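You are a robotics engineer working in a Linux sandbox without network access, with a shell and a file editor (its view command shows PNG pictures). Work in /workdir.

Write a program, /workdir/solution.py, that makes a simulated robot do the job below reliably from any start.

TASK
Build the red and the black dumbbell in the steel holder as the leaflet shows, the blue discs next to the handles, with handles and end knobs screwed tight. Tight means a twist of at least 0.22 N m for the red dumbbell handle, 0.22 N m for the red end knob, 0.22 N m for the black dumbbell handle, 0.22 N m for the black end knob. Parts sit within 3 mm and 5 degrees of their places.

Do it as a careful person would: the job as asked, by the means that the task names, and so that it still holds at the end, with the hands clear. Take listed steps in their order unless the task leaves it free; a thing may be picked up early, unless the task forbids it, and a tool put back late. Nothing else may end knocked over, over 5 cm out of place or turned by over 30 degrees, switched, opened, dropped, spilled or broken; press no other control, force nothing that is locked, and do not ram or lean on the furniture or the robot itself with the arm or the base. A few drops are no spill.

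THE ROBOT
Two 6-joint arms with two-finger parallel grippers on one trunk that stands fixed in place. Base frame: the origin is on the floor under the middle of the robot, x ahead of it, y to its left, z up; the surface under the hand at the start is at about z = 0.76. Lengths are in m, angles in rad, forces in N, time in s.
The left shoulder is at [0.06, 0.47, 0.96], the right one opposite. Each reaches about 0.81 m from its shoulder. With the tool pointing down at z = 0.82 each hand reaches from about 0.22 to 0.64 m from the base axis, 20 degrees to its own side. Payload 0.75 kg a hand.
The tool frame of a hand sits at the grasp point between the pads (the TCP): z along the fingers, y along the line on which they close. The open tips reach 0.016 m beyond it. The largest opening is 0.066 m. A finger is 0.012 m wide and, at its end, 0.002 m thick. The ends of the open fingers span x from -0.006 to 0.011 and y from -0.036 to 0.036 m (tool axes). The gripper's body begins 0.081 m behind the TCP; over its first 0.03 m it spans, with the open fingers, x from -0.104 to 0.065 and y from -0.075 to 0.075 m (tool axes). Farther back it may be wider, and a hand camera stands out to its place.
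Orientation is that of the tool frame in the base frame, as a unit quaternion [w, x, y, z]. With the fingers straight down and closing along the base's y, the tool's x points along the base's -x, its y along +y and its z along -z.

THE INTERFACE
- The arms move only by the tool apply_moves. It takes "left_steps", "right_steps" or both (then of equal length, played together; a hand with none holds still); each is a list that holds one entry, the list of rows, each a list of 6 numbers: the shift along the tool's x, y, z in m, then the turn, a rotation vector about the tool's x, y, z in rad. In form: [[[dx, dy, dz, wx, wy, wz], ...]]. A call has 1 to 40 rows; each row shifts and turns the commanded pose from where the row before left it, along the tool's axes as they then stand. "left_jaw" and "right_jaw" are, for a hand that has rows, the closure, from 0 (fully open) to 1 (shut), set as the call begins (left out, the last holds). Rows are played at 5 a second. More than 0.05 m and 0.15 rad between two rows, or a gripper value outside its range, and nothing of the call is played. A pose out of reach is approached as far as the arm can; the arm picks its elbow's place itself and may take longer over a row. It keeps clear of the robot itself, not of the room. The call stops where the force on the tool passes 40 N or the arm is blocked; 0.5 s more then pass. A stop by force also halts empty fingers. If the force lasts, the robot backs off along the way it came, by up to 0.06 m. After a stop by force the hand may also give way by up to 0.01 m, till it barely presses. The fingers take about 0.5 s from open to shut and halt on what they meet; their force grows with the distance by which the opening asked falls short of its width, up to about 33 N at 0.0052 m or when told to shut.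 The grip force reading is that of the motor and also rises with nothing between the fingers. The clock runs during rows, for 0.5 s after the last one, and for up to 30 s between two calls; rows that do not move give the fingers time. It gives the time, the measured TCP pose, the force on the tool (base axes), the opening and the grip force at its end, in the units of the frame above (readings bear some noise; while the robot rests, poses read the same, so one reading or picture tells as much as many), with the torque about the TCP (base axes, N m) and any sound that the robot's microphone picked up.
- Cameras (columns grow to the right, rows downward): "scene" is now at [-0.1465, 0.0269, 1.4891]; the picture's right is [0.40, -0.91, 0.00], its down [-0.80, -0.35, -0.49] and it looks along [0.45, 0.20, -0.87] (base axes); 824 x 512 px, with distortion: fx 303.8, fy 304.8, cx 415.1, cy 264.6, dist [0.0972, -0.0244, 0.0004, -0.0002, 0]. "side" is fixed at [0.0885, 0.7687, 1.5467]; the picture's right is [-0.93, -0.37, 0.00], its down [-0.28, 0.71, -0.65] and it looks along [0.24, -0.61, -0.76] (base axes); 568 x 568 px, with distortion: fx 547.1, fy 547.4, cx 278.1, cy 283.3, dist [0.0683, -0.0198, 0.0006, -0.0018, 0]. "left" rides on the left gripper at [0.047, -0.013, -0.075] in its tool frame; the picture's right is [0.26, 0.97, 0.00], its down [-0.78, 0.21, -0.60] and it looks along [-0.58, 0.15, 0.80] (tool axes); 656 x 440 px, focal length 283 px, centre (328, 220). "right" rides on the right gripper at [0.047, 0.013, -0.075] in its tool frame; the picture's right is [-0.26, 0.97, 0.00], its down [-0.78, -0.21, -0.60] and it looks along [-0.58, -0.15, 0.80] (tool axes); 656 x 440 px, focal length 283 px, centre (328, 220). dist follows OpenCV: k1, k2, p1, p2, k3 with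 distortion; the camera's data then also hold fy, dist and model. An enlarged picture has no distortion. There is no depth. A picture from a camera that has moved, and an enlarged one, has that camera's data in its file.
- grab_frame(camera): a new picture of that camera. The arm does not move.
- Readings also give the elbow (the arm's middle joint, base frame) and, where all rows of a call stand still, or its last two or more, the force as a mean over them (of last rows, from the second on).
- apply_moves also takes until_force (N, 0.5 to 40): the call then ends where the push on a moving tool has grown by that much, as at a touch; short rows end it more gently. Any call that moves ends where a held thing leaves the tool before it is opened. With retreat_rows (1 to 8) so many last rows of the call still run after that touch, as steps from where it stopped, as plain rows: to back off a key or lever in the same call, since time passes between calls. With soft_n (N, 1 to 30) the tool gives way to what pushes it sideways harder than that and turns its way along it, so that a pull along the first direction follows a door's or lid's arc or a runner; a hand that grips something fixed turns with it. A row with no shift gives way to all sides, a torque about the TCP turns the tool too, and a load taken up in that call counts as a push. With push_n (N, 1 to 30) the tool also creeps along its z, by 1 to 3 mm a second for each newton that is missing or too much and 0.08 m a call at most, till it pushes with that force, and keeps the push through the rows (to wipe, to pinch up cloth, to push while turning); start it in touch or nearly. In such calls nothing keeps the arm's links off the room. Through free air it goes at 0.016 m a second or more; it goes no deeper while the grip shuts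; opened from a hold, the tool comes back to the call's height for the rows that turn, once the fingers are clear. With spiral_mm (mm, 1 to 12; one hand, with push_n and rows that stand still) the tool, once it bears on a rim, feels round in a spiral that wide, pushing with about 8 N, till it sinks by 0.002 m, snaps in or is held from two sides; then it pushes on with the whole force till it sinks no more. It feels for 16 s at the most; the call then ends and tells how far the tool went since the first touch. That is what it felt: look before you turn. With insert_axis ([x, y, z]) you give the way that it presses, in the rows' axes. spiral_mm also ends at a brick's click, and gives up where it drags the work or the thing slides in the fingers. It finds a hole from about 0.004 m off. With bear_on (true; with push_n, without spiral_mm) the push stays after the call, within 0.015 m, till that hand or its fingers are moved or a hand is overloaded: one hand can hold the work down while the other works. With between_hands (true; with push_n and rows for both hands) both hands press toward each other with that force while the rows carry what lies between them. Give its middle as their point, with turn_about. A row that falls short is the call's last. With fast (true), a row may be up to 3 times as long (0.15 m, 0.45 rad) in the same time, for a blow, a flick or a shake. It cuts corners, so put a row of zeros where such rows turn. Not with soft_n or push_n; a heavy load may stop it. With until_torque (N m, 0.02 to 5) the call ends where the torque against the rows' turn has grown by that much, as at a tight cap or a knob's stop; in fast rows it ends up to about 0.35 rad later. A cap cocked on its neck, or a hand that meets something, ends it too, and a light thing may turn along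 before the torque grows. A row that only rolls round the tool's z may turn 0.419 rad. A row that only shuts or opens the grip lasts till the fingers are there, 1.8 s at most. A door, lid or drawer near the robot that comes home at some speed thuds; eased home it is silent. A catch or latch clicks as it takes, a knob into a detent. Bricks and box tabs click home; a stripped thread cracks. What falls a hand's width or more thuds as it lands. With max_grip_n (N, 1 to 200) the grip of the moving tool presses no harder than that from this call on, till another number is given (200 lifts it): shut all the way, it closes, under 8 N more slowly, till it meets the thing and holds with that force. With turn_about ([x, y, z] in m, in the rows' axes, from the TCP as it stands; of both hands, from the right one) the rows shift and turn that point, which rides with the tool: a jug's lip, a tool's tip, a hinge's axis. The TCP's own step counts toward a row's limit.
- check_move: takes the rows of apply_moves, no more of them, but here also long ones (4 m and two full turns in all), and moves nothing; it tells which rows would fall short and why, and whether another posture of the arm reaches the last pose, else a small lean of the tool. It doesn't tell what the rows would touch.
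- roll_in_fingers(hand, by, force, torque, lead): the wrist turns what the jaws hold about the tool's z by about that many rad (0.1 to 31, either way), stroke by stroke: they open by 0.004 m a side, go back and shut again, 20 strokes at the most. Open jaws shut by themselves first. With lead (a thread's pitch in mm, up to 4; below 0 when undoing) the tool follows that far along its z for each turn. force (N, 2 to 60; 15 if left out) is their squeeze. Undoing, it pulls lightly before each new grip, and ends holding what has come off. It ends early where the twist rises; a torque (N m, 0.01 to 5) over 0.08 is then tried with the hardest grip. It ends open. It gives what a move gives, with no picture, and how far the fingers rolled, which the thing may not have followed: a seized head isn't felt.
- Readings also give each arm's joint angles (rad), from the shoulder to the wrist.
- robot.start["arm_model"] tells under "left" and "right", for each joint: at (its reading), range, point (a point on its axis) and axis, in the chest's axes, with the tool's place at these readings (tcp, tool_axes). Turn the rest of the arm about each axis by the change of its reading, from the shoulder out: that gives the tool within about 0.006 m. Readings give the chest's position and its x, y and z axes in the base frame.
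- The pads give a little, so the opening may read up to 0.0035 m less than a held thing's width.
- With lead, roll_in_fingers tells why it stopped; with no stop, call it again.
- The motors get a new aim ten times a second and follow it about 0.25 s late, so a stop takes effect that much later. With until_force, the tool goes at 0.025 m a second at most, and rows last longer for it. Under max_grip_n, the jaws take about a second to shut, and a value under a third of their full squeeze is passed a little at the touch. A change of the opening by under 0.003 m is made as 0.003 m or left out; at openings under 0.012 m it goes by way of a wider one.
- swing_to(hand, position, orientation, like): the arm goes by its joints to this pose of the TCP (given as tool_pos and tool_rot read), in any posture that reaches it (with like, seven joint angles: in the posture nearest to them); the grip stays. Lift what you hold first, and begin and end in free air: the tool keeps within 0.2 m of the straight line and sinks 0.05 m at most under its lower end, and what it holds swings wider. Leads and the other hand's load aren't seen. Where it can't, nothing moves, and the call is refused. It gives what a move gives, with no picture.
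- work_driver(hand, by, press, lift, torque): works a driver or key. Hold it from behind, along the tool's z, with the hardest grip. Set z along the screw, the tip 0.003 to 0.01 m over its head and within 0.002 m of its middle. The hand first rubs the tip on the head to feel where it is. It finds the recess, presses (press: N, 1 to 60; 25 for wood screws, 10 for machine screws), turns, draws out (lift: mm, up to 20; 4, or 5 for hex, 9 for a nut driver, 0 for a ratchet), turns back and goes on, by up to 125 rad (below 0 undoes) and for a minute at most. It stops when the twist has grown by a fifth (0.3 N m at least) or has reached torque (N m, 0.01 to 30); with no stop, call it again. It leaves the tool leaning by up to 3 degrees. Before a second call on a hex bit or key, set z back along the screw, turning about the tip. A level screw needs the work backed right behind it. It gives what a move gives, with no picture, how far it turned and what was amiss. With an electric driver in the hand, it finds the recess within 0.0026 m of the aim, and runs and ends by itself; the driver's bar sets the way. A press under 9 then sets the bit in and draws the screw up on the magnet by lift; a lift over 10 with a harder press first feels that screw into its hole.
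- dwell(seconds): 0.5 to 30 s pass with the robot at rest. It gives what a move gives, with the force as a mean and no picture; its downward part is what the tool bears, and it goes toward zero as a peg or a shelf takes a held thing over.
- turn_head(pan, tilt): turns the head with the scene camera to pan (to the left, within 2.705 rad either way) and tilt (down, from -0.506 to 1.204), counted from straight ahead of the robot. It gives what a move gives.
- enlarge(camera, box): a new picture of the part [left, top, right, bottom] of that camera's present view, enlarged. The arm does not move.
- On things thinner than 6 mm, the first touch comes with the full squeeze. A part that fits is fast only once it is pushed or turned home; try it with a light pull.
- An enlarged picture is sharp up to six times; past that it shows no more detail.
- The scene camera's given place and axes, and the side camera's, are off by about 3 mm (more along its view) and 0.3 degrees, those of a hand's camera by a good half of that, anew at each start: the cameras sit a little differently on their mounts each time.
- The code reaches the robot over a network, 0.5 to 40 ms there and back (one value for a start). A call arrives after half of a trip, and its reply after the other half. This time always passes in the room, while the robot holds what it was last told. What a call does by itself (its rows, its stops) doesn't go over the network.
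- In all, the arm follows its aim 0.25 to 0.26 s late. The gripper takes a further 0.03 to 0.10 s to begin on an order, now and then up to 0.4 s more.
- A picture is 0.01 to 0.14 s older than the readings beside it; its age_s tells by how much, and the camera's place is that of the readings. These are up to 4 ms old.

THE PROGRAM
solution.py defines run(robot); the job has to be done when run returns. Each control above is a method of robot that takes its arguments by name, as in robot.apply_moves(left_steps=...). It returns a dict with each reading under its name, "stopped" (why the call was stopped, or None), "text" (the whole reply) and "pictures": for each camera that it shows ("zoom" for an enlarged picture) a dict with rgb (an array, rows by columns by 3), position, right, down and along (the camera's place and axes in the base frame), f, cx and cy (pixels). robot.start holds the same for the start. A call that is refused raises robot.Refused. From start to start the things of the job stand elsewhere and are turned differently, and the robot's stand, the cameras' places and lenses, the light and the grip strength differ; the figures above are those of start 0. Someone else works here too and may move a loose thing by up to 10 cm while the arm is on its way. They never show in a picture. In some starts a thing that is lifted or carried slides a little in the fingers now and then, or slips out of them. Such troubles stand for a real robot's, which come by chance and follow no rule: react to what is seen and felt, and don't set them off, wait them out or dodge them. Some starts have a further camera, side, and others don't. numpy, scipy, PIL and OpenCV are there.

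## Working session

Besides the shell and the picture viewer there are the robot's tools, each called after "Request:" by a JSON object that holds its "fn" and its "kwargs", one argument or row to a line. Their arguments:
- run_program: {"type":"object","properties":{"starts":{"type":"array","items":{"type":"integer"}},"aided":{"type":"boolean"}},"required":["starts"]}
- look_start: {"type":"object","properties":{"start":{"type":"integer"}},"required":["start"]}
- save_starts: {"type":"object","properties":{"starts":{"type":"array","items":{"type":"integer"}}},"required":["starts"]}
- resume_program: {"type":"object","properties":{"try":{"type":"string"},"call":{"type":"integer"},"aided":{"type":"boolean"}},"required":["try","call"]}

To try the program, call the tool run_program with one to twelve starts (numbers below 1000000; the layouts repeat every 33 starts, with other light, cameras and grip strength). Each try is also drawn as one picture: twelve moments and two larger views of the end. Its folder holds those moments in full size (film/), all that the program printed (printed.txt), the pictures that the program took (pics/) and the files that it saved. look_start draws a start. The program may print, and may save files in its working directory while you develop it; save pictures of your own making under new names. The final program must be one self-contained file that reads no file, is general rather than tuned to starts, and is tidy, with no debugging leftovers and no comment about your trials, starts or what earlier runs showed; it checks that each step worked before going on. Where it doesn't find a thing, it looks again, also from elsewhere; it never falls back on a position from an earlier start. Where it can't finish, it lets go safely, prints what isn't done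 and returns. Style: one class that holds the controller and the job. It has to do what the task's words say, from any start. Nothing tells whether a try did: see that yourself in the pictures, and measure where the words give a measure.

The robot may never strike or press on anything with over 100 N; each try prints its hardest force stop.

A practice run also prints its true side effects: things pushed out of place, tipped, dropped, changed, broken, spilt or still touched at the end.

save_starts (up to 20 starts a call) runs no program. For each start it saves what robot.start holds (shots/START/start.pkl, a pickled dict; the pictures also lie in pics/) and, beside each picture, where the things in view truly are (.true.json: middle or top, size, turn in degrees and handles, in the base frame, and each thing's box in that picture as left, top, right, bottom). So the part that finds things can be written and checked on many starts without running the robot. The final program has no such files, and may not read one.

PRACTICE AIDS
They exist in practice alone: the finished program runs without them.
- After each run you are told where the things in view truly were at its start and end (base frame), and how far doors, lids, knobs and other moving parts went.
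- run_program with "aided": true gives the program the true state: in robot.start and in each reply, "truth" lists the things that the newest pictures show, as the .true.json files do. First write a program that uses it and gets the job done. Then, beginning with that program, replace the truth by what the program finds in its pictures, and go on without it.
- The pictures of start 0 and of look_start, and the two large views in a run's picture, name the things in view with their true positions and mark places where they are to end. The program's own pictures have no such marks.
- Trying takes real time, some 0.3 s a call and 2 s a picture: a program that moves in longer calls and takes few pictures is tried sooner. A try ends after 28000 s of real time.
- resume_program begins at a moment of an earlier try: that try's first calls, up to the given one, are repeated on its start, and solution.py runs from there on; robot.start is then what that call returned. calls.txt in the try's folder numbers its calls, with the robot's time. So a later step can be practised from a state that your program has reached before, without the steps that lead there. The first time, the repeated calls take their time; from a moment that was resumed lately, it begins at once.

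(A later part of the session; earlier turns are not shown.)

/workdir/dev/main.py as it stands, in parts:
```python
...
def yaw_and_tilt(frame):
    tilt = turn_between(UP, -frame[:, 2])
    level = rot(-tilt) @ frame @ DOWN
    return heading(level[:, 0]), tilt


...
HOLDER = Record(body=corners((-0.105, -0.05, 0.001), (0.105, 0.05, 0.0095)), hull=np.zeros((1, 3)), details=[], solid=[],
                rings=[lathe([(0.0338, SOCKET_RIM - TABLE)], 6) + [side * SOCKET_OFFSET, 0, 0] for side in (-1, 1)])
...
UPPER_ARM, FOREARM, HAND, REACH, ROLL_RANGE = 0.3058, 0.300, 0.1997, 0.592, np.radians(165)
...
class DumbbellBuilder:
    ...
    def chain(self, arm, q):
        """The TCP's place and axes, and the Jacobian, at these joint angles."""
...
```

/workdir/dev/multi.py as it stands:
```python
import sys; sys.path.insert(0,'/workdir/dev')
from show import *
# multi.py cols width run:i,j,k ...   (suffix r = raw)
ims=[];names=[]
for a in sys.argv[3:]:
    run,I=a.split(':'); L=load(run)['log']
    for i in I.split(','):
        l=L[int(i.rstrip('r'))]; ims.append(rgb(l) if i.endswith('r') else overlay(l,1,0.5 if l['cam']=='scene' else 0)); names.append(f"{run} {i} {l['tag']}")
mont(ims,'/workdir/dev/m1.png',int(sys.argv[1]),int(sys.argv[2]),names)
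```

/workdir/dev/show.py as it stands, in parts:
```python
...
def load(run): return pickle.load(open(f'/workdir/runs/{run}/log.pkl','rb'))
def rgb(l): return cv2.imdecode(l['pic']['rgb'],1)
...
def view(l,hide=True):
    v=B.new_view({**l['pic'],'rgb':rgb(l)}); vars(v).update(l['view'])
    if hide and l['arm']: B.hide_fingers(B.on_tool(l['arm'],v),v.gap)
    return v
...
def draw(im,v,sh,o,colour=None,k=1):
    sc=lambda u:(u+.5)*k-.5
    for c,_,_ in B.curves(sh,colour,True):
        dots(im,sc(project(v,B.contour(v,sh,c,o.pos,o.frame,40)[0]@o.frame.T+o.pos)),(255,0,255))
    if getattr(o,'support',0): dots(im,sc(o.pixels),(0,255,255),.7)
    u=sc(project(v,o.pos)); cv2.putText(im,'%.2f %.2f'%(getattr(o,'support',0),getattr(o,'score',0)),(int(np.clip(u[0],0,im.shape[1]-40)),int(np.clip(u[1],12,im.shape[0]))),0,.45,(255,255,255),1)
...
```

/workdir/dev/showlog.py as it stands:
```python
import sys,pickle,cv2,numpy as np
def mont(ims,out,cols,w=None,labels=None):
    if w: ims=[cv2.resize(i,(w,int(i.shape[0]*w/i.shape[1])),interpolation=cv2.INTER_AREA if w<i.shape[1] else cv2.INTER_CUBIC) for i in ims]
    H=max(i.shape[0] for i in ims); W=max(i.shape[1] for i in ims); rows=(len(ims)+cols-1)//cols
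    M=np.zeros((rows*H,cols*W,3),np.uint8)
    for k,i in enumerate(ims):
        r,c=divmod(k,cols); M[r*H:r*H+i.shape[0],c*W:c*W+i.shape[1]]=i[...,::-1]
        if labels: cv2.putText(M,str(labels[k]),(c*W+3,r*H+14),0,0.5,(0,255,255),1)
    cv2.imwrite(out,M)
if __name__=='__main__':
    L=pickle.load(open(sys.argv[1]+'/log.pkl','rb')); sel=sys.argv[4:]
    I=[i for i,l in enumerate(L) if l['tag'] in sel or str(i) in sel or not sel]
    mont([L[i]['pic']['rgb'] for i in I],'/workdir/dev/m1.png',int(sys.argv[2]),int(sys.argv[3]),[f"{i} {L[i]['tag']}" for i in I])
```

View /workdir/dev/m1.png

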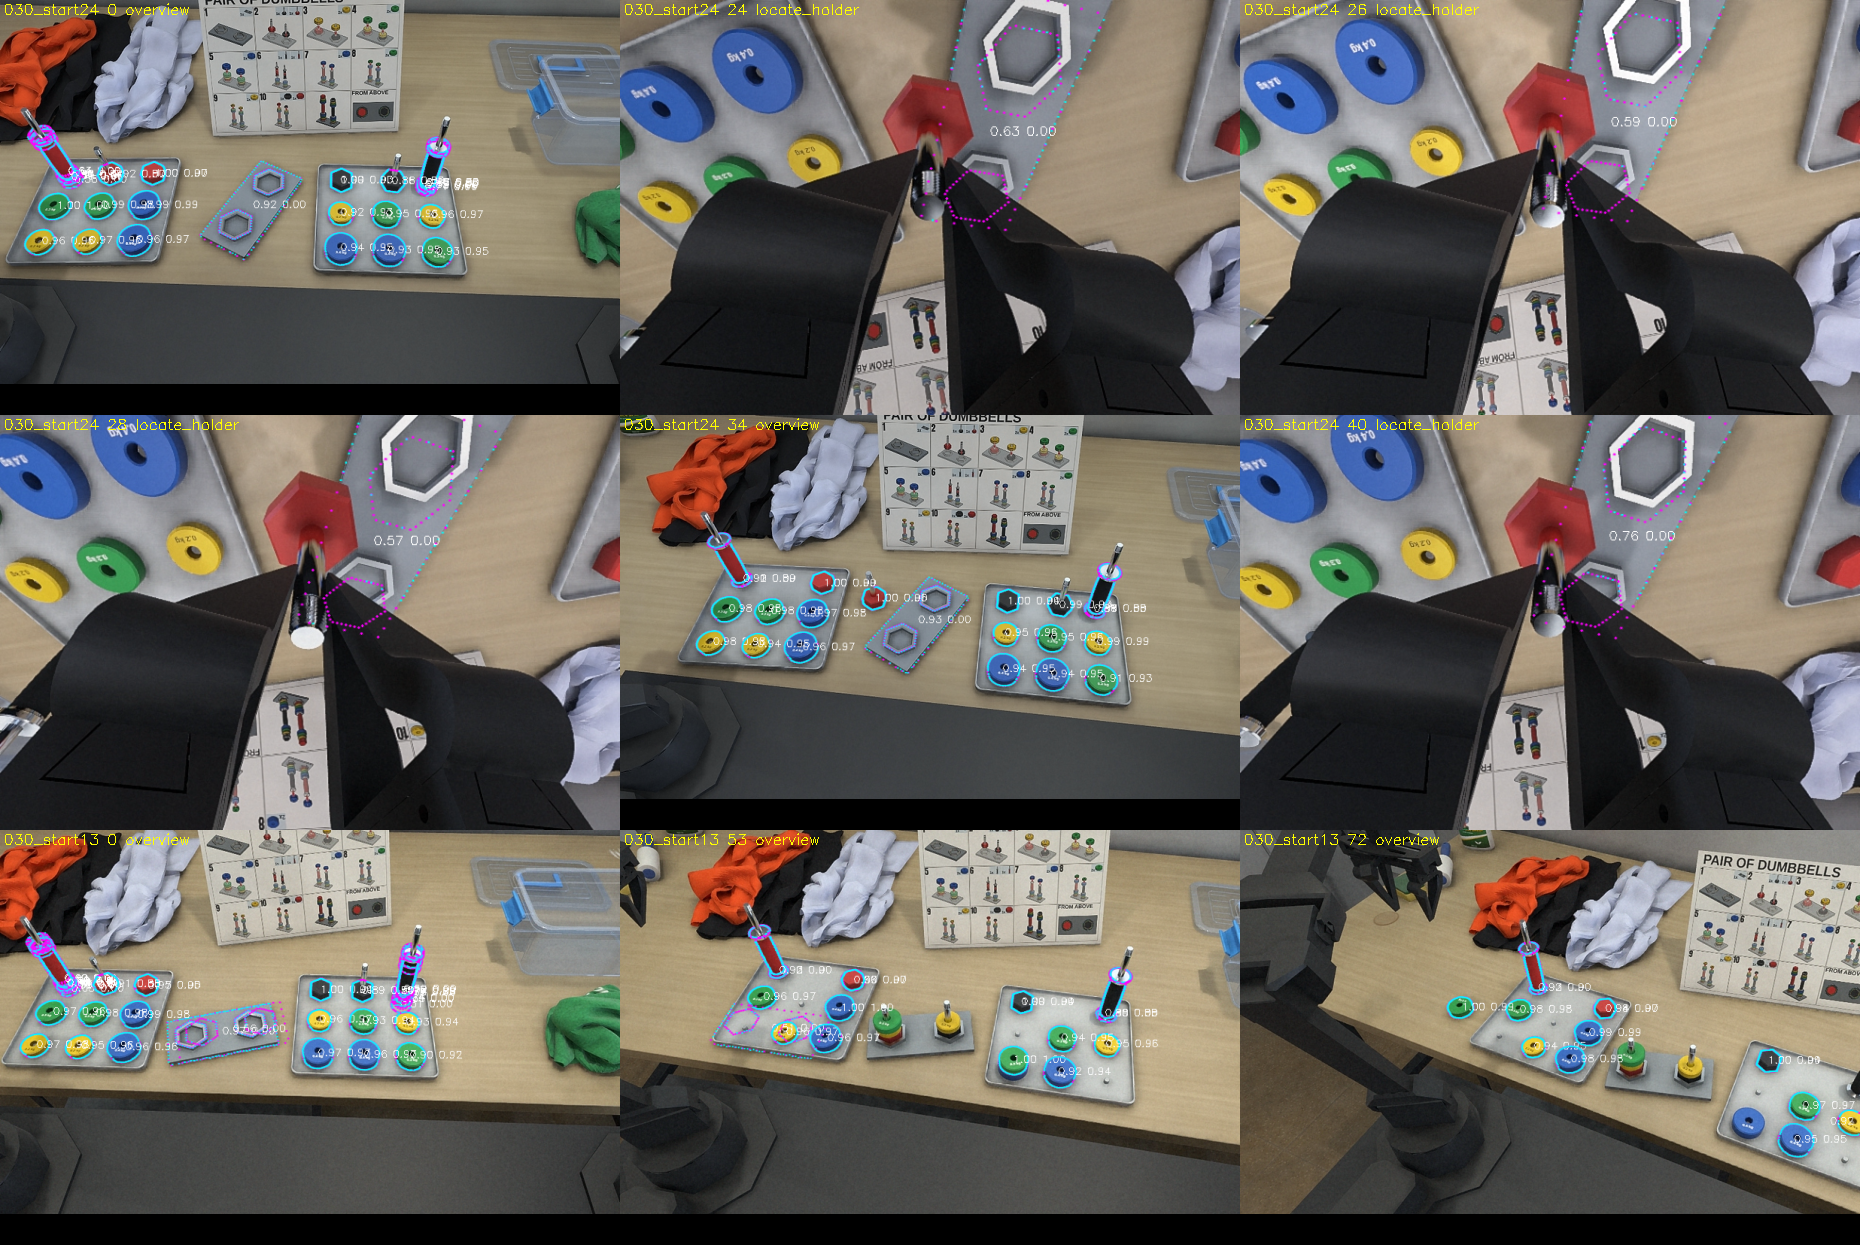

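```bash
cd /workdir; python3 dev/stats.py 030_start1/ 030_start5 030_start11 030_start12 030_start17 030_start25 030_start26 030_start28 030_start29 | cut -c1-170
```

```text
== 030_start11
#49 t=115 0 red end | align 8 [ 0.95  0.1  -0.5 ] [-0.04  0.13 | plumb -15 lag 8.3 [ 0.9 -3.5]
#141 t=316 3 black yellow | plumb -11 lag 3.4 [0.28 0.12] | plumb -13 lag 11.7 [2.28 1.82]
#171 t=380 4 red green | plumb -9 lag 5.3 [ 0.1 -0.1] | plumb -15 lag 7.1 [0.5 0.5]
    | plumb -15 lag 7.1 [0.5 0.5] | plumb -18 lag 16.9 [ 1.29 -2.1 ]
#229 t=501 6 red blue | plumb -9 lag 7.0 [0.4 0.6] | plumb -10 lag 7.8 [0.19 0.4 ]
#291 t=625 8 red handle lift 9 first hold True 0.71 [-1.9 -0.2  4. ] [ 0.  -1.1 -0. ] p 62
    lift 9 later hold True 0.81 [ 0.3 -0.1 -4. ] [ 0.1  0.3 -0. ] p 63
#447 t=1085 10 red blue | plumb -12 lag 6.6 [-0.11 -0.32] | plumb -19 lag 18.5 [-0.01 -0.12]
#767 t=1888 17 black knob END 870 cpu 68 [9, 9]
== 030_start12
#125 t=279 2 red yellow | plumb -11 lag 3.4 [0.25 0.1 ] | plumb -13 lag 13.2 [ 0.58 -1.23]
#266 t=566 6 red blue | plumb -12 lag 3.0 [ 0.18 -0.2 ] | plumb -12 lag 12.2 [ 0.36 -0.46]
#293 t=618 7 black blue | plumb -11 lag 3.0 [ 0.47 -0.28] | plumb -12 lag 12.4 [ 1.32 -1.03]
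#587 t=1364 13 black green | plumb -9 lag 3.9 [ 0.34 -0.31] | plumb -14 lag 13.8 [-0.11  0.42]
#637 t=1476 14 red yellow locate yellow disc of the red dumbbell False 0.93 moved [0. 0. 0.] err [-11.36  -1.13   0.5 ] tilt 0 0 p 108
    Trouble: the yellow disc of the red dumbbell is not where it was expected.
       review holder moved [0. 0. 0.] p 109
#643 t=1488 14 red yellow     inspect yellow disc of the red dumbbell True 0.59 moved [-0.89  2.88 -0.85] err [-12.26   1.75  -0.35] tilt 0 0 p 110
#806 t=1913 17 black knob locate black knob True 0.89 moved [ 4.34 -4.68  1.06] err None tilt 0 None p 130
    END 979 cpu 78 [9, 9]
== 030_start17
#262 t=556 6 red blue | plumb -9 lag 3.8 [ 0.3  -0.01] | plumb -13 lag 12.5 [ 0.89 -0.43]
#291 t=614 7 black blue | plumb -10 lag 3.9 [ 0.07 -0.24] | plumb -13 lag 12.9 [ 1.67 -1.44]
#519 t=1175 12 red green | plumb -6 lag 4.7 [-0.17  0.4 ] | plumb -15 lag 14.8 [-0.37  0.3 ]
#776 t=1814 17 black knob END 890 cpu 69 [9, 9]
== 030_start25
#49 t=115 0 red end | align 6 [ 0.88 -0.02 -1.24] [-0.02 -0.19 | plumb -14 lag 7.4 [0.95 0.54]
    | plumb -14 lag 7.4 [0.95 0.54] | plumb -10 lag 8.9 [-0.31  0.  ]
#102 t=229 1 black end lift 3 first hold True 0.86 [0.6 0.7 7.6] [-0.5  0.1 -3.9] p 30
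#126 t=275 2 red yellow | plumb -9 lag 2.7 [1.35 0.43] | plumb -13 lag 12.3 [1.86 0.85]
#208 t=447 4 red green | plumb -10 lag 6.2 [1.54 1.65] | plumb -9 lag 9.0 [0.77 0.53]
    | plumb -9 lag 9.0 [0.77 0.53] | plumb -12 lag 11.1 [1.29 0.03]
    lift 8 later hold True 0.90 [ 1.9  0.  -1.1] [-0.2  9.8 -0. ] p 55
    | plumb -12 lag 6.8 [0.92 0.8 ] | plumb -10 lag 9.4 [0.39 0.11]
    | plumb -12 lag 5.7 [-0.62 -0.49] | plumb -15 lag 8.7 [0.52 0.26]
    | plumb -15 lag 8.7 [0.52 0.26] | plumb -18 lag 18.4 [2.25 1.2 ]
    | plumb -18 lag 18.4 [2.25 1.2 ] | plumb -3 lag 3.5 [-2.81 -2.53]
#354 t=748 8 red handle tip 0.49 [0. 0. 0.] p 77
#510 t=1218 10 red blue | plumb -7 lag 4.3 [0.01 0.11] | plumb -14 lag 14.2 [-0.    0.04]
#620 t=1463 13 black green | align 4 [-0.97  0.06  1.62] [-0.03 -0.32 | plumb -14 lag 7.4 [-0.21  0.48]
    | plumb -14 lag 7.4 [-0.21  0.48] | plumb -10 lag 10.4 [0.1 0. ]
    | plumb -10 lag 10.4 [0.1 0. ] | plumb -13 lag 13.3 [-0.01 -0.1 ]
#658 t=1541 14 red yellow | plumb -12 lag 4.8 [0.2  0.09] | plumb -16 lag 16.1 [-0.1   0.04]
#894 t=2167 17 black knob END 985 cpu 87 [9, 9]
== 030_start26
#127 t=284 2 red yellow | plumb -11 lag 3.3 [ 0.73 -0.54] | plumb -13 lag 13.0 [ 1.72 -1.71]
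    | plumb -13 lag 13.0 [ 1.72 -1.71] | plumb -3 lag -1.2 [-2.62  2.33]
#157 t=348 3 black yellow | align 5 [ 0.55 -0.4   0.67] [-0.01 -0.   | plumb -13 lag 7.7 [ 1.67 -1.15]
    | plumb -13 lag 7.7 [ 1.67 -1.15] | plumb -11 lag 10.7 [ 0.29 -0.12]
    | plumb -11 lag 10.7 [ 0.29 -0.12] | plumb -14 lag 13.6 [ 0.39 -0.3 ]
    lift 5 later hold True 0.91 [ 0.2 -0.  -0.1] [0.2 1.4 0. ] p 44
    | plumb -7 lag 4.5 [-0.1   0.19] | plumb -15 lag 7.6 [ 0.19 -0.31]
    | plumb -15 lag 7.6 [ 0.19 -0.31] | plumb -19 lag 18.9 [ 2.05 -0.78]
#201 t=438 4 red green | plumb -12 lag 4.4 [ 0.04 -0.23] | plumb -16 lag 15.2 [ 3.18 -2.58]
    | plumb -16 lag 15.2 [ 3.18 -2.58] | plumb -3 lag -6.7 [-4.36  3.79]
#227 t=489 5 black green | align 6 [ 0.39 -0.06 -0.89] [-0.21  0.12 | plumb -11 lag 7.5 [ 1.49 -0.84]
    | plumb -11 lag 5.1 [-0.12 -0.29] | plumb -15 lag 15.5 [ 2.76 -0.97]
    | plumb -15 lag 15.5 [ 2.76 -0.97] | plumb -3 lag 3.0 [-3.62  2.09]
#303 t=647 7 black blue | plumb -14 lag 5.9 [ 0.09 -0.02] | plumb -14 lag 13.6 [ 1.56 -0.67]
#331 t=699 8 red handle lift 11 first hold True 0.60 [-0.9  0.4 -0.4] [ 0.   0.3 -0. ] p 70
    lift 11 later hold True 0.82 [-0.7  0.2  0.7] [-0.2 -0.9  0. ] p 72
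#543 t=1265 11 black blue | plumb -5 lag 4.9 [-0.31  0.17] | plumb -15 lag 14.9 [-0.02  0.04]
#601 t=1390 13 black green | plumb -14 lag -5.4 [ 0.09 -0.02] | plumb -5 lag -7.9 [-0.32 -0.04]
#801 t=1906 17 black knob | plumb -21 lag 5.2 [-0.2  -0.05] | plumb -8 lag 8.5 [ 1.05 -1.33]
    Trouble: the left hand did not get hold of the black knob.
       review holder moved [0. 0. 0.] p 128
#945 t=2316 17 black knob END 966 cpu 67 [9, 9]
== 030_start28
#157 t=342 3 black yellow | align 4 [-0.37  0.36 -1.68] [ 0.19 -0.09 | plumb -15 lag 8.8 [ 1.33 -2.01]
    | plumb -15 lag 8.8 [ 1.33 -2.01] | plumb -12 lag 10.5 [ 0.61 -0.7 ]
    | plumb -12 lag 10.5 [ 0.61 -0.7 ] | plumb -13 lag 8.0 [-0.6   0.78]
    | plumb -11 lag 3.9 [0.62 0.1 ] | plumb -14 lag 13.6 [ 1.31 -0.97]
#295 t=618 7 black blue | align 5 [ 0.37  0.72 -1.76] [-0.01 -0.1  | plumb -20 lag 8.4 [ 1.03 -1.95]
    | plumb -20 lag 8.4 [ 1.03 -1.95] | plumb -11 lag 7.5 [-0.1   0.39]
    | plumb -11 lag 7.5 [-0.1   0.39] | plumb -11 lag 7.7 [0.1  0.19]
    lift 10 later hold True 0.93 [ 0.3 -0.   1.4] [ 0.2 -0.2 -0. ] p 65
#389 t=872 9 black handle lift 12 first hold True 0.64 [-1.2  0.5  0.2] [-0.1 -1.1  0. ] p 74
#571 t=1315 13 black green lift 17 later hold True 0.94 [-0.   0.   1.1] [-0.1 -0.1  0. ] p 99
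#798 t=1894 17 black knob | align 4 [ 0.35  0.19 -3.03] [-0.08 -0.18 | plumb -20 lag 7.1 [ 1.32 -0.62]
    | plumb -20 lag 7.1 [ 1.32 -0.62] | plumb -10 lag 7.5 [ 0.1  -0.11]
    | plumb -10 lag 7.5 [ 0.1  -0.11] | plumb -10 lag 8.3 [ 0.3  -0.11]
    END 896 cpu 68 [9, 9]
== 030_start29
#126 t=276 2 red yellow | plumb -12 lag 6.3 [0.6  0.59] | plumb -18 lag 18.1 [2.61 3.6 ]
    | plumb -18 lag 18.1 [2.61 3.6 ] | plumb -3 lag -3.4 [-2.99 -4.62]
#206 t=439 4 red green | plumb -12 lag 5.2 [0.4  0.09] | plumb -16 lag 16.5 [1.59 1.8 ]
#255 t=544 5 black green | plumb -11 lag 5.1 [ 0.41 -0.21] | plumb -16 lag 15.7 [1.9 2.2]
#281 t=595 6 red blue | plumb -9 lag 3.7 [0.21 0.39] | plumb -13 lag 13.3 [1.7  3.12]
    | plumb -13 lag 13.3 [1.7  3.12] | plumb -3 lag -3.5 [-2.1  -3.43]
#338 t=711 8 red handle lift 12 first hold True 0.69 [-2.1 -0.   3.6] [ 0.1 -1.1 -0. ] p 71
    lift 12 later hold True 0.86 [ 0.3 -0.1 -3.1] [ 0.   0.4 -0. ] p 72
#638 t=1479 14 red yellow | plumb -9 lag 5.9 [-0.31 -0.71] | plumb -17 lag 17.2 [-0.01 -0.1 ]
#846 t=2023 17 black knob locate black knob False 0.89 moved [0. 0. 0.] err None tilt 0 None p 135
    END 941 cpu 68 [9, 9]
== 030_start5
#110 t=248 2 red yellow | align 3 [ 0.72 -0.14  0.24] [-0.31 -0.03 | plumb -12 lag 9.0 [ 1.42 -0.83]
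    | plumb -12 lag 9.0 [ 1.42 -0.83] | plumb -12 lag 10.8 [ 0.07 -0.2 ]
    | plumb -12 lag 10.8 [ 0.07 -0.2 ] | plumb -14 lag 13.9 [ 0.92 -1.94]
    lift 3 later hold True 0.87 [ 0.3  0.  -0.1] [-0.3  1.8 -0. ] p 36
    | align 8 [ 0.95 -0.08  0.35] [0.1  0.01 0 | plumb -12 lag 8.1 [ 0.9  -1.85]
    | plumb -12 lag 8.1 [ 0.9  -1.85] | plumb -11 lag 10.7 [ 0.55 -1.23]
    | plumb -11 lag 10.7 [ 0.55 -1.23] | plumb -14 lag 13.5 [ 0.07 -0.31]
    lift 3 later hold True 0.87 [ 0.4  0.  -0.3] [-0.3  2.4 -0. ] p 38
    | align 1 [-0.45 -0.07  0.23] [-0.23  0.11 | plumb -12 lag 7.9 [ 0.63 -1.65]
    | plumb -12 lag 7.9 [ 0.63 -1.65] | plumb -11 lag 11.1 [ 0.65 -0.81]
    | plumb -11 lag 11.1 [ 0.65 -0.81] | plumb -14 lag 14.0 [ 0.18 -0.41]
    lift 3 later hold True 0.90 [ 0.1  0.1 -0. ] [-0.1  1.  -0. ] p 40
#204 t=441 4 red green | align 3 [-0.02  0.45  1.28] [-0.09 -0.   | plumb -13 lag 7.4 [ 0.66 -1.02]
    | plumb -15 lag 7.0 [ 1.28 -1.81] | plumb -18 lag 17.6 [ 0.65 -2.87]
    | plumb -18 lag 17.6 [ 0.65 -2.87] | plumb -3 lag 4.9 [-1.43  3.36]
#600 t=1407 14 red yellow | align 4 [-0.23  0.18 -3.21] [-0.19  0.23 | plumb -14 lag 10.8 [0.76 2.11]
    | plumb -14 lag 10.8 [0.76 2.11] | plumb -14 lag 11.2 [0.24 0.22]
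    | plumb -14 lag 11.2 [0.24 0.22] | plumb -14 lag 7.9 [-0.45 -1.43]
    | plumb -11 lag 5.7 [1.34 1.61] | plumb -17 lag 17.0 [0.84 0.55]
    | plumb -17 lag 17.0 [0.84 0.55] | plumb -3 lag 5.0 [-3.2  -3.42]
#776 t=1888 17 black knob END 872 cpu 66 [9, 9]
```

```bash
cd /workdir; python3 - <<'E'
import sys; sys.path.insert(0,'dev')
from show import *
for run,a,b in (('030_start13',236,243),('030_start26',925,940)):
    M=load(run)['moves']
    for m in M:
        if a<=m['n']<=b: print(run,m['n'],m['by'],m['by2'],m['gap'],m['pose'][0]*1000,'yaw %.0f'%np.degrees(yaw_and_tilt(m['pose'][1])[0]),m['F'],'t',m['t'])
st=pickle.load(open('shots/31/start.pkl','rb'))
b=DumbbellBuilder(Record(start=st)); arm=b.arms['right']; print(arm.aim,arm.at,arm.tcp,norm(arm.tcp-HAND*arm.frame[:,2]-arm.shoulder))
for s in range(33):
    st=pickle.load(open(f'shots/{s}/start.pkl','rb')); print(s,st['left_joint angles'][3],st['right_joint angles'][3],end=' | ')
E
python3 dev/multi.py 3 600 030_start12:108r,110 030_start29:135r,136 030_start26:128r,129
```

```text
030_start13 236 align align 0.0656 [336.29  16.25 818.84] yaw -59 [ 0.6  -1.5   1.5   0.06  0.02  0.03] t 512.2
030_start13 237 align align 0.0656 [337.66  18.24 817.63] yaw -58 [-0.7  -0.5   0.5  -0.04 -0.02  0.05] t 515.3
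030_start13 238 align align 0.0656 [337.19  18.04 817.41] yaw -58 [ 0.7  -3.   -0.8   0.06  0.01  0.03] t 518.5
030_start13 239 align align 0.0656 [337.17  18.21 821.09] yaw -58 [ 1.5  -3.4   0.7   0.06  0.07  0.03] t 521.6
030_start13 240 align align 0.0656 [336.94  17.99 822.62] yaw -58 [-1.    0.5   0.5   0.03  0.06 -0.01] t 524.8
030_start13 241 follow plumb 0.0656 [338.58  15.43 805.01] yaw -58 [ 0.5  -1.4   1.5   0.03  0.07 -0.01] t 527.7
030_start13 242 follow plumb 0.0656 [337.88  16.64 799.49] yaw -58 [-1.    2.4   1.7   0.01  0.04 -0.01] t 528.9
030_start13 243 shut_hand pick 0.0564 [338.48  16.44 798.89] yaw -58 [-2.    3.3   2.    0.   -0.12 -0.11] t 530.0
030_start26 925 follow screw 0.066 [ 503.01  156.84 1053.15] yaw 25 [-6.2   5.7  -3.4  -0.05 -0.01 -0.11] t 2256.5
030_start26 926 align align 0.066 [ 503.8   153.57 1048.48] yaw 25 [ 6.   -6.3   3.6   0.04  0.06 -0.03] t 2259.6
030_start26 927 align align 0.066 [ 503.85  154.75 1044.93] yaw 25 [ 7.4  -6.5   3.5   0.02  0.03  0.08] t 2262.8
030_start26 928 shut_hand screw 0.0415 [ 503.79  154.43 1043.83] yaw 24 [ 1.1  -0.9   0.3   0.16 -0.24  0.04] t 2263.9
030_start26 929 follow screw 0.0415 [ 507.61  159.61 1043.41] yaw -95 [-9.5   2.7  -9.   -0.09 -0.18  0.15] t 2273.5
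030_start26 930 open_hand screw 0.066 [ 508.03  159.28 1045.38] yaw -95 [-5.1   2.1  -3.4   0.05 -0.08  0.07] t 2274.6
030_start26 931 follow screw 0.066 [ 503.63  155.23 1050.92] yaw 25 [-6.4   7.2  -3.5  -0.03  0.05 -0.1 ] t 2279.0
030_start26 932 align align 0.066 [ 504.56  154.01 1044.37] yaw 25 [ 6.1  -6.    1.9   0.01  0.08 -0.03] t 2282.1
030_start26 933 shut_hand screw 0.0415 [ 504.56  154.21 1044.47] yaw 25 [ 5.4  -6.    1.4   0.13  0.17 -0.05] t 2283.2
030_start26 934 follow screw 0.0415 [ 506.79  160.61 1044.17] yaw -95 [-7.8   1.7  -8.    0.18 -0.35  0.12] t 2292.4
030_start26 935 open_hand screw 0.066 [ 506.31  159.76 1048.01] yaw -96 [-6.4   2.   -3.4   0.03 -0.06  0.02] t 2293.5
030_start26 936 follow screw 0.066 [ 503.21  155.58 1050.97] yaw 25 [-6.3   6.9  -3.3  -0.03  0.02 -0.08] t 2297.9
030_start26 937 align align 0.066 [ 503.7   152.45 1049.96] yaw 25 [ 4.8  -4.9   2.1   0.03  0.12 -0.04] t 2301.0
030_start26 938 align align 0.066 [ 502.99  154.14 1044.22] yaw 25 [ 4.2  -4.4   2.6   0.04  0.13 -0.04] t 2304.2
030_start26 939 align align 0.066 [ 503.19  153.57 1042.39] yaw 25 [ 4.2  -3.3   1.1   0.04  0.05 -0.06] t 2307.3
030_start26 940 shut_hand screw 0.0463 [ 502.24  154.15 1041.2 ] yaw 25 [-4.    3.4  -1.2  -0.26 -0.2  -0.08] t 2308.4
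[1.03 0.98 0.29 0.   1.9  1.02] [1.03 0.98 0.28 0.   1.91 1.02] [0.35 0.01 0.97] 0.6053143101092282
0 1.555 0.913 | 1 1.477 0.941 | 2 1.6 0.311 | 3 1.782 0.757 | 4 0.408 1.538 | 5 0.595 1.466 | 6 1.613 0.915 | 7 1.557 1.026 | 8 1.573 0.642 | 9 1.595 0.733 | 10 1.7 0.932 | 11 0.625 1.836 | 12 1.393 0.93 | 13 1.576 0.658 | 14 1.487 0.845 | 15 1.536 0.773 | 16 1.714 0.653 | 17 1.848 0.77 | 18 1.45 1.026 | 19 1.869 0.705 | 20 1.836 1.124 | 21 1.756 0.712 | 22 1.93 1.045 | 23 1.595 0.712 | 24 1.592 0.576 | 25 0.609 1.84 | 26 1.639 0.276 | 27 1.492 1.101 | 28 1.93 0.616 | 29 0.757 2.023 | 30 0.691 1.965 | 31 1.96 0.276 | 32 1.813 0.314 | 
```

View /workdir/dev/m1.png

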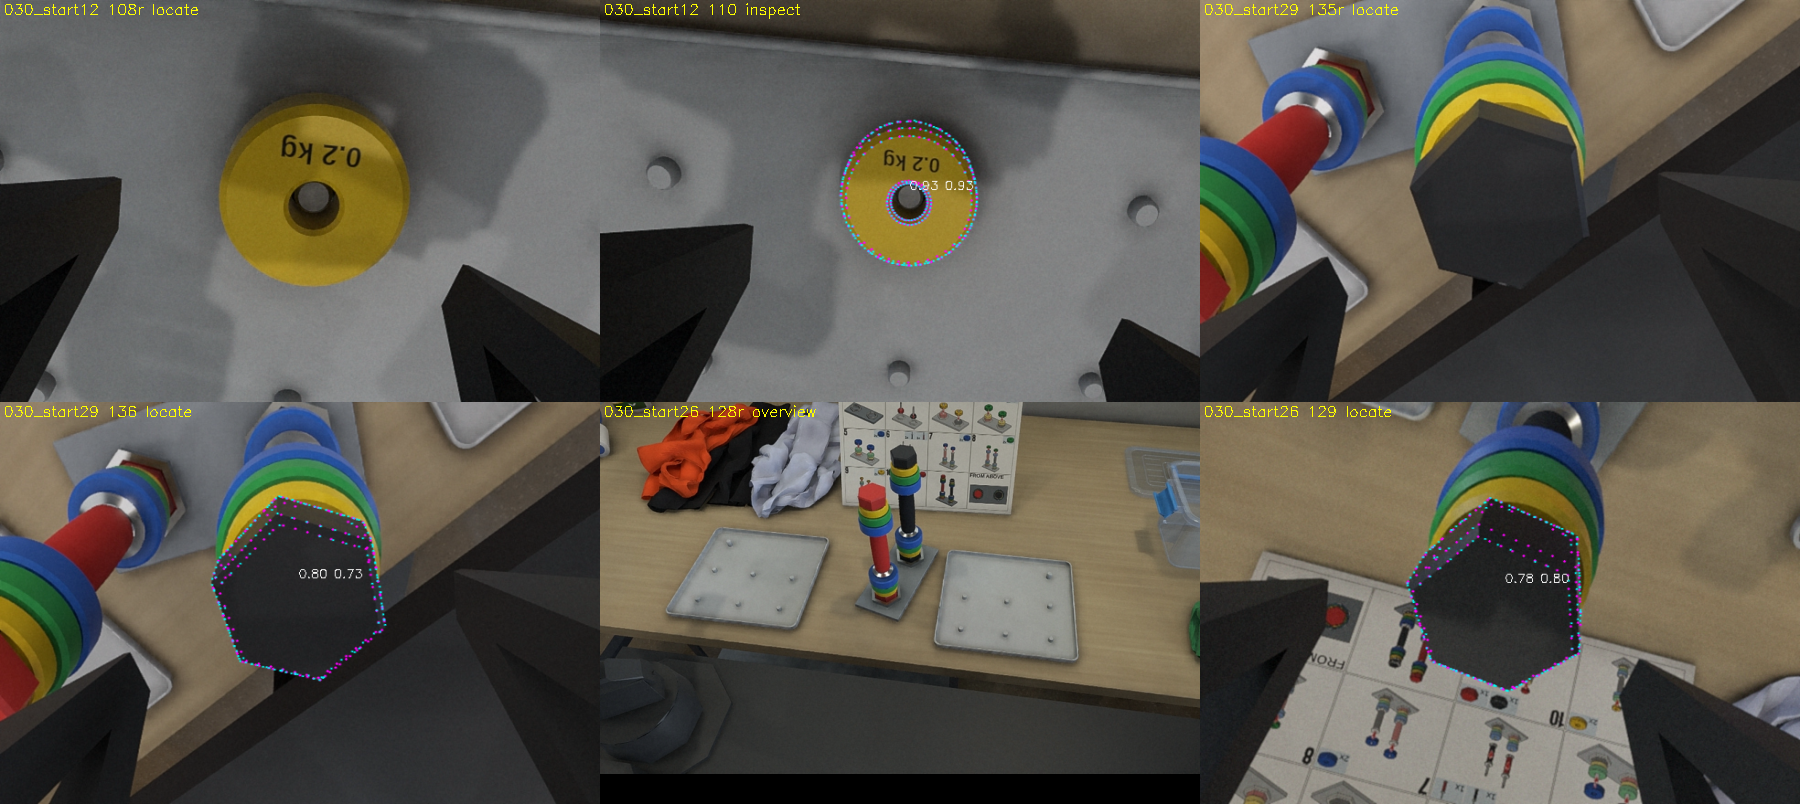

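```bash
cd /workdir; cat > dev/t7.py <<'E'
import sys,glob; sys.path.insert(0,'/workdir/dev')
from show import *
l=load('030_start12')['log'][108]; v=view(l); im=rgb(l)
hsv=cv2.cvtColor(im,cv2.COLOR_RGB2HSV); print(hsv[250,330],hsv[170,300],np.percentile(hsv[...,2],80),v.masks['yellow'].mean(),v.masks['wood'].mean())
print([(t['out'].support,t['pos'],t['out'].pos) for t in l['tracks']])
ims=[im,(np.dstack([v.masks['yellow']]*3)*255).astype(np.uint8)]
for run,i in (('030_start24',24),('030_start5',None),('030_start26',None),('030_start1',None)):
    L=load(run)['log']; l=L[i] if i else [l for l in L if l['tag']=='locate_holder'][0]; v=view(l); im=rgb(l).copy(); im[v.clear<.5,1]=120
    draw(im,v,HOLDER,Record(pos=l['holder'][0],frame=l['holder'][1]),'steel'); ims.append(im)
mont(ims,'dev/m1.png',3,600,[str(i) for i in range(len(ims))])
import re
S=[]
for f in glob.glob('runs/030*/printed.txt'):
    if 'start13' in f or 'start24' in f: continue
    S+=[float(m) for m in re.findall(r'tip (\S+) ',open(f).read())]
print(np.sort(S)[:25],len(S))
st=pickle.load(open('shots/31/start.pkl','rb')); b=DumbbellBuilder(Record(start=st)); arm=b.arms['right']
print(np.array(st['right_tool_pos'])*1000,arm.tcp*1000, arm.points*1000)
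for e in (0.276,0.1,0,-.1): q=arm.at.copy(); q[2]=e; p,m,_=b.chain(arm,q); print(e,norm(p-HAND*m[:,2]-arm.shoulder)*1000)
E
python3 dev/t7.py
```

```text
[ 23 198  99] [ 24 211 123] 128.0 0.104455374 0.0042267186
[(np.float64(0.4375), array([0.27, 0.43, 0.76]), array([0.27, 0.42, 0.76]))]
[0.49 0.52 0.58 0.62 0.62 0.62 0.62 0.63 0.64 0.64 0.65 0.66 0.66 0.67 0.67 0.67 0.67 0.67 0.67 0.68 0.68 0.68 0.68 0.68 0.69] 151
[350.8  12.4 969.2] [350.9  12.6 969.2] [[  60.  -470.   911.9]
 [  60.  -470.   960. ]
 [ 206.  -227.9 1076.8]
 [ 304.2  -64.9 1138.2]
 [ 353.4   16.6 1168.9]
 [ 352.    14.5 1064.2]]
0.276 605.3114053366891
0.1 605.0999909211819
0 602.8922268107383
-0.1 599.17769639026
```

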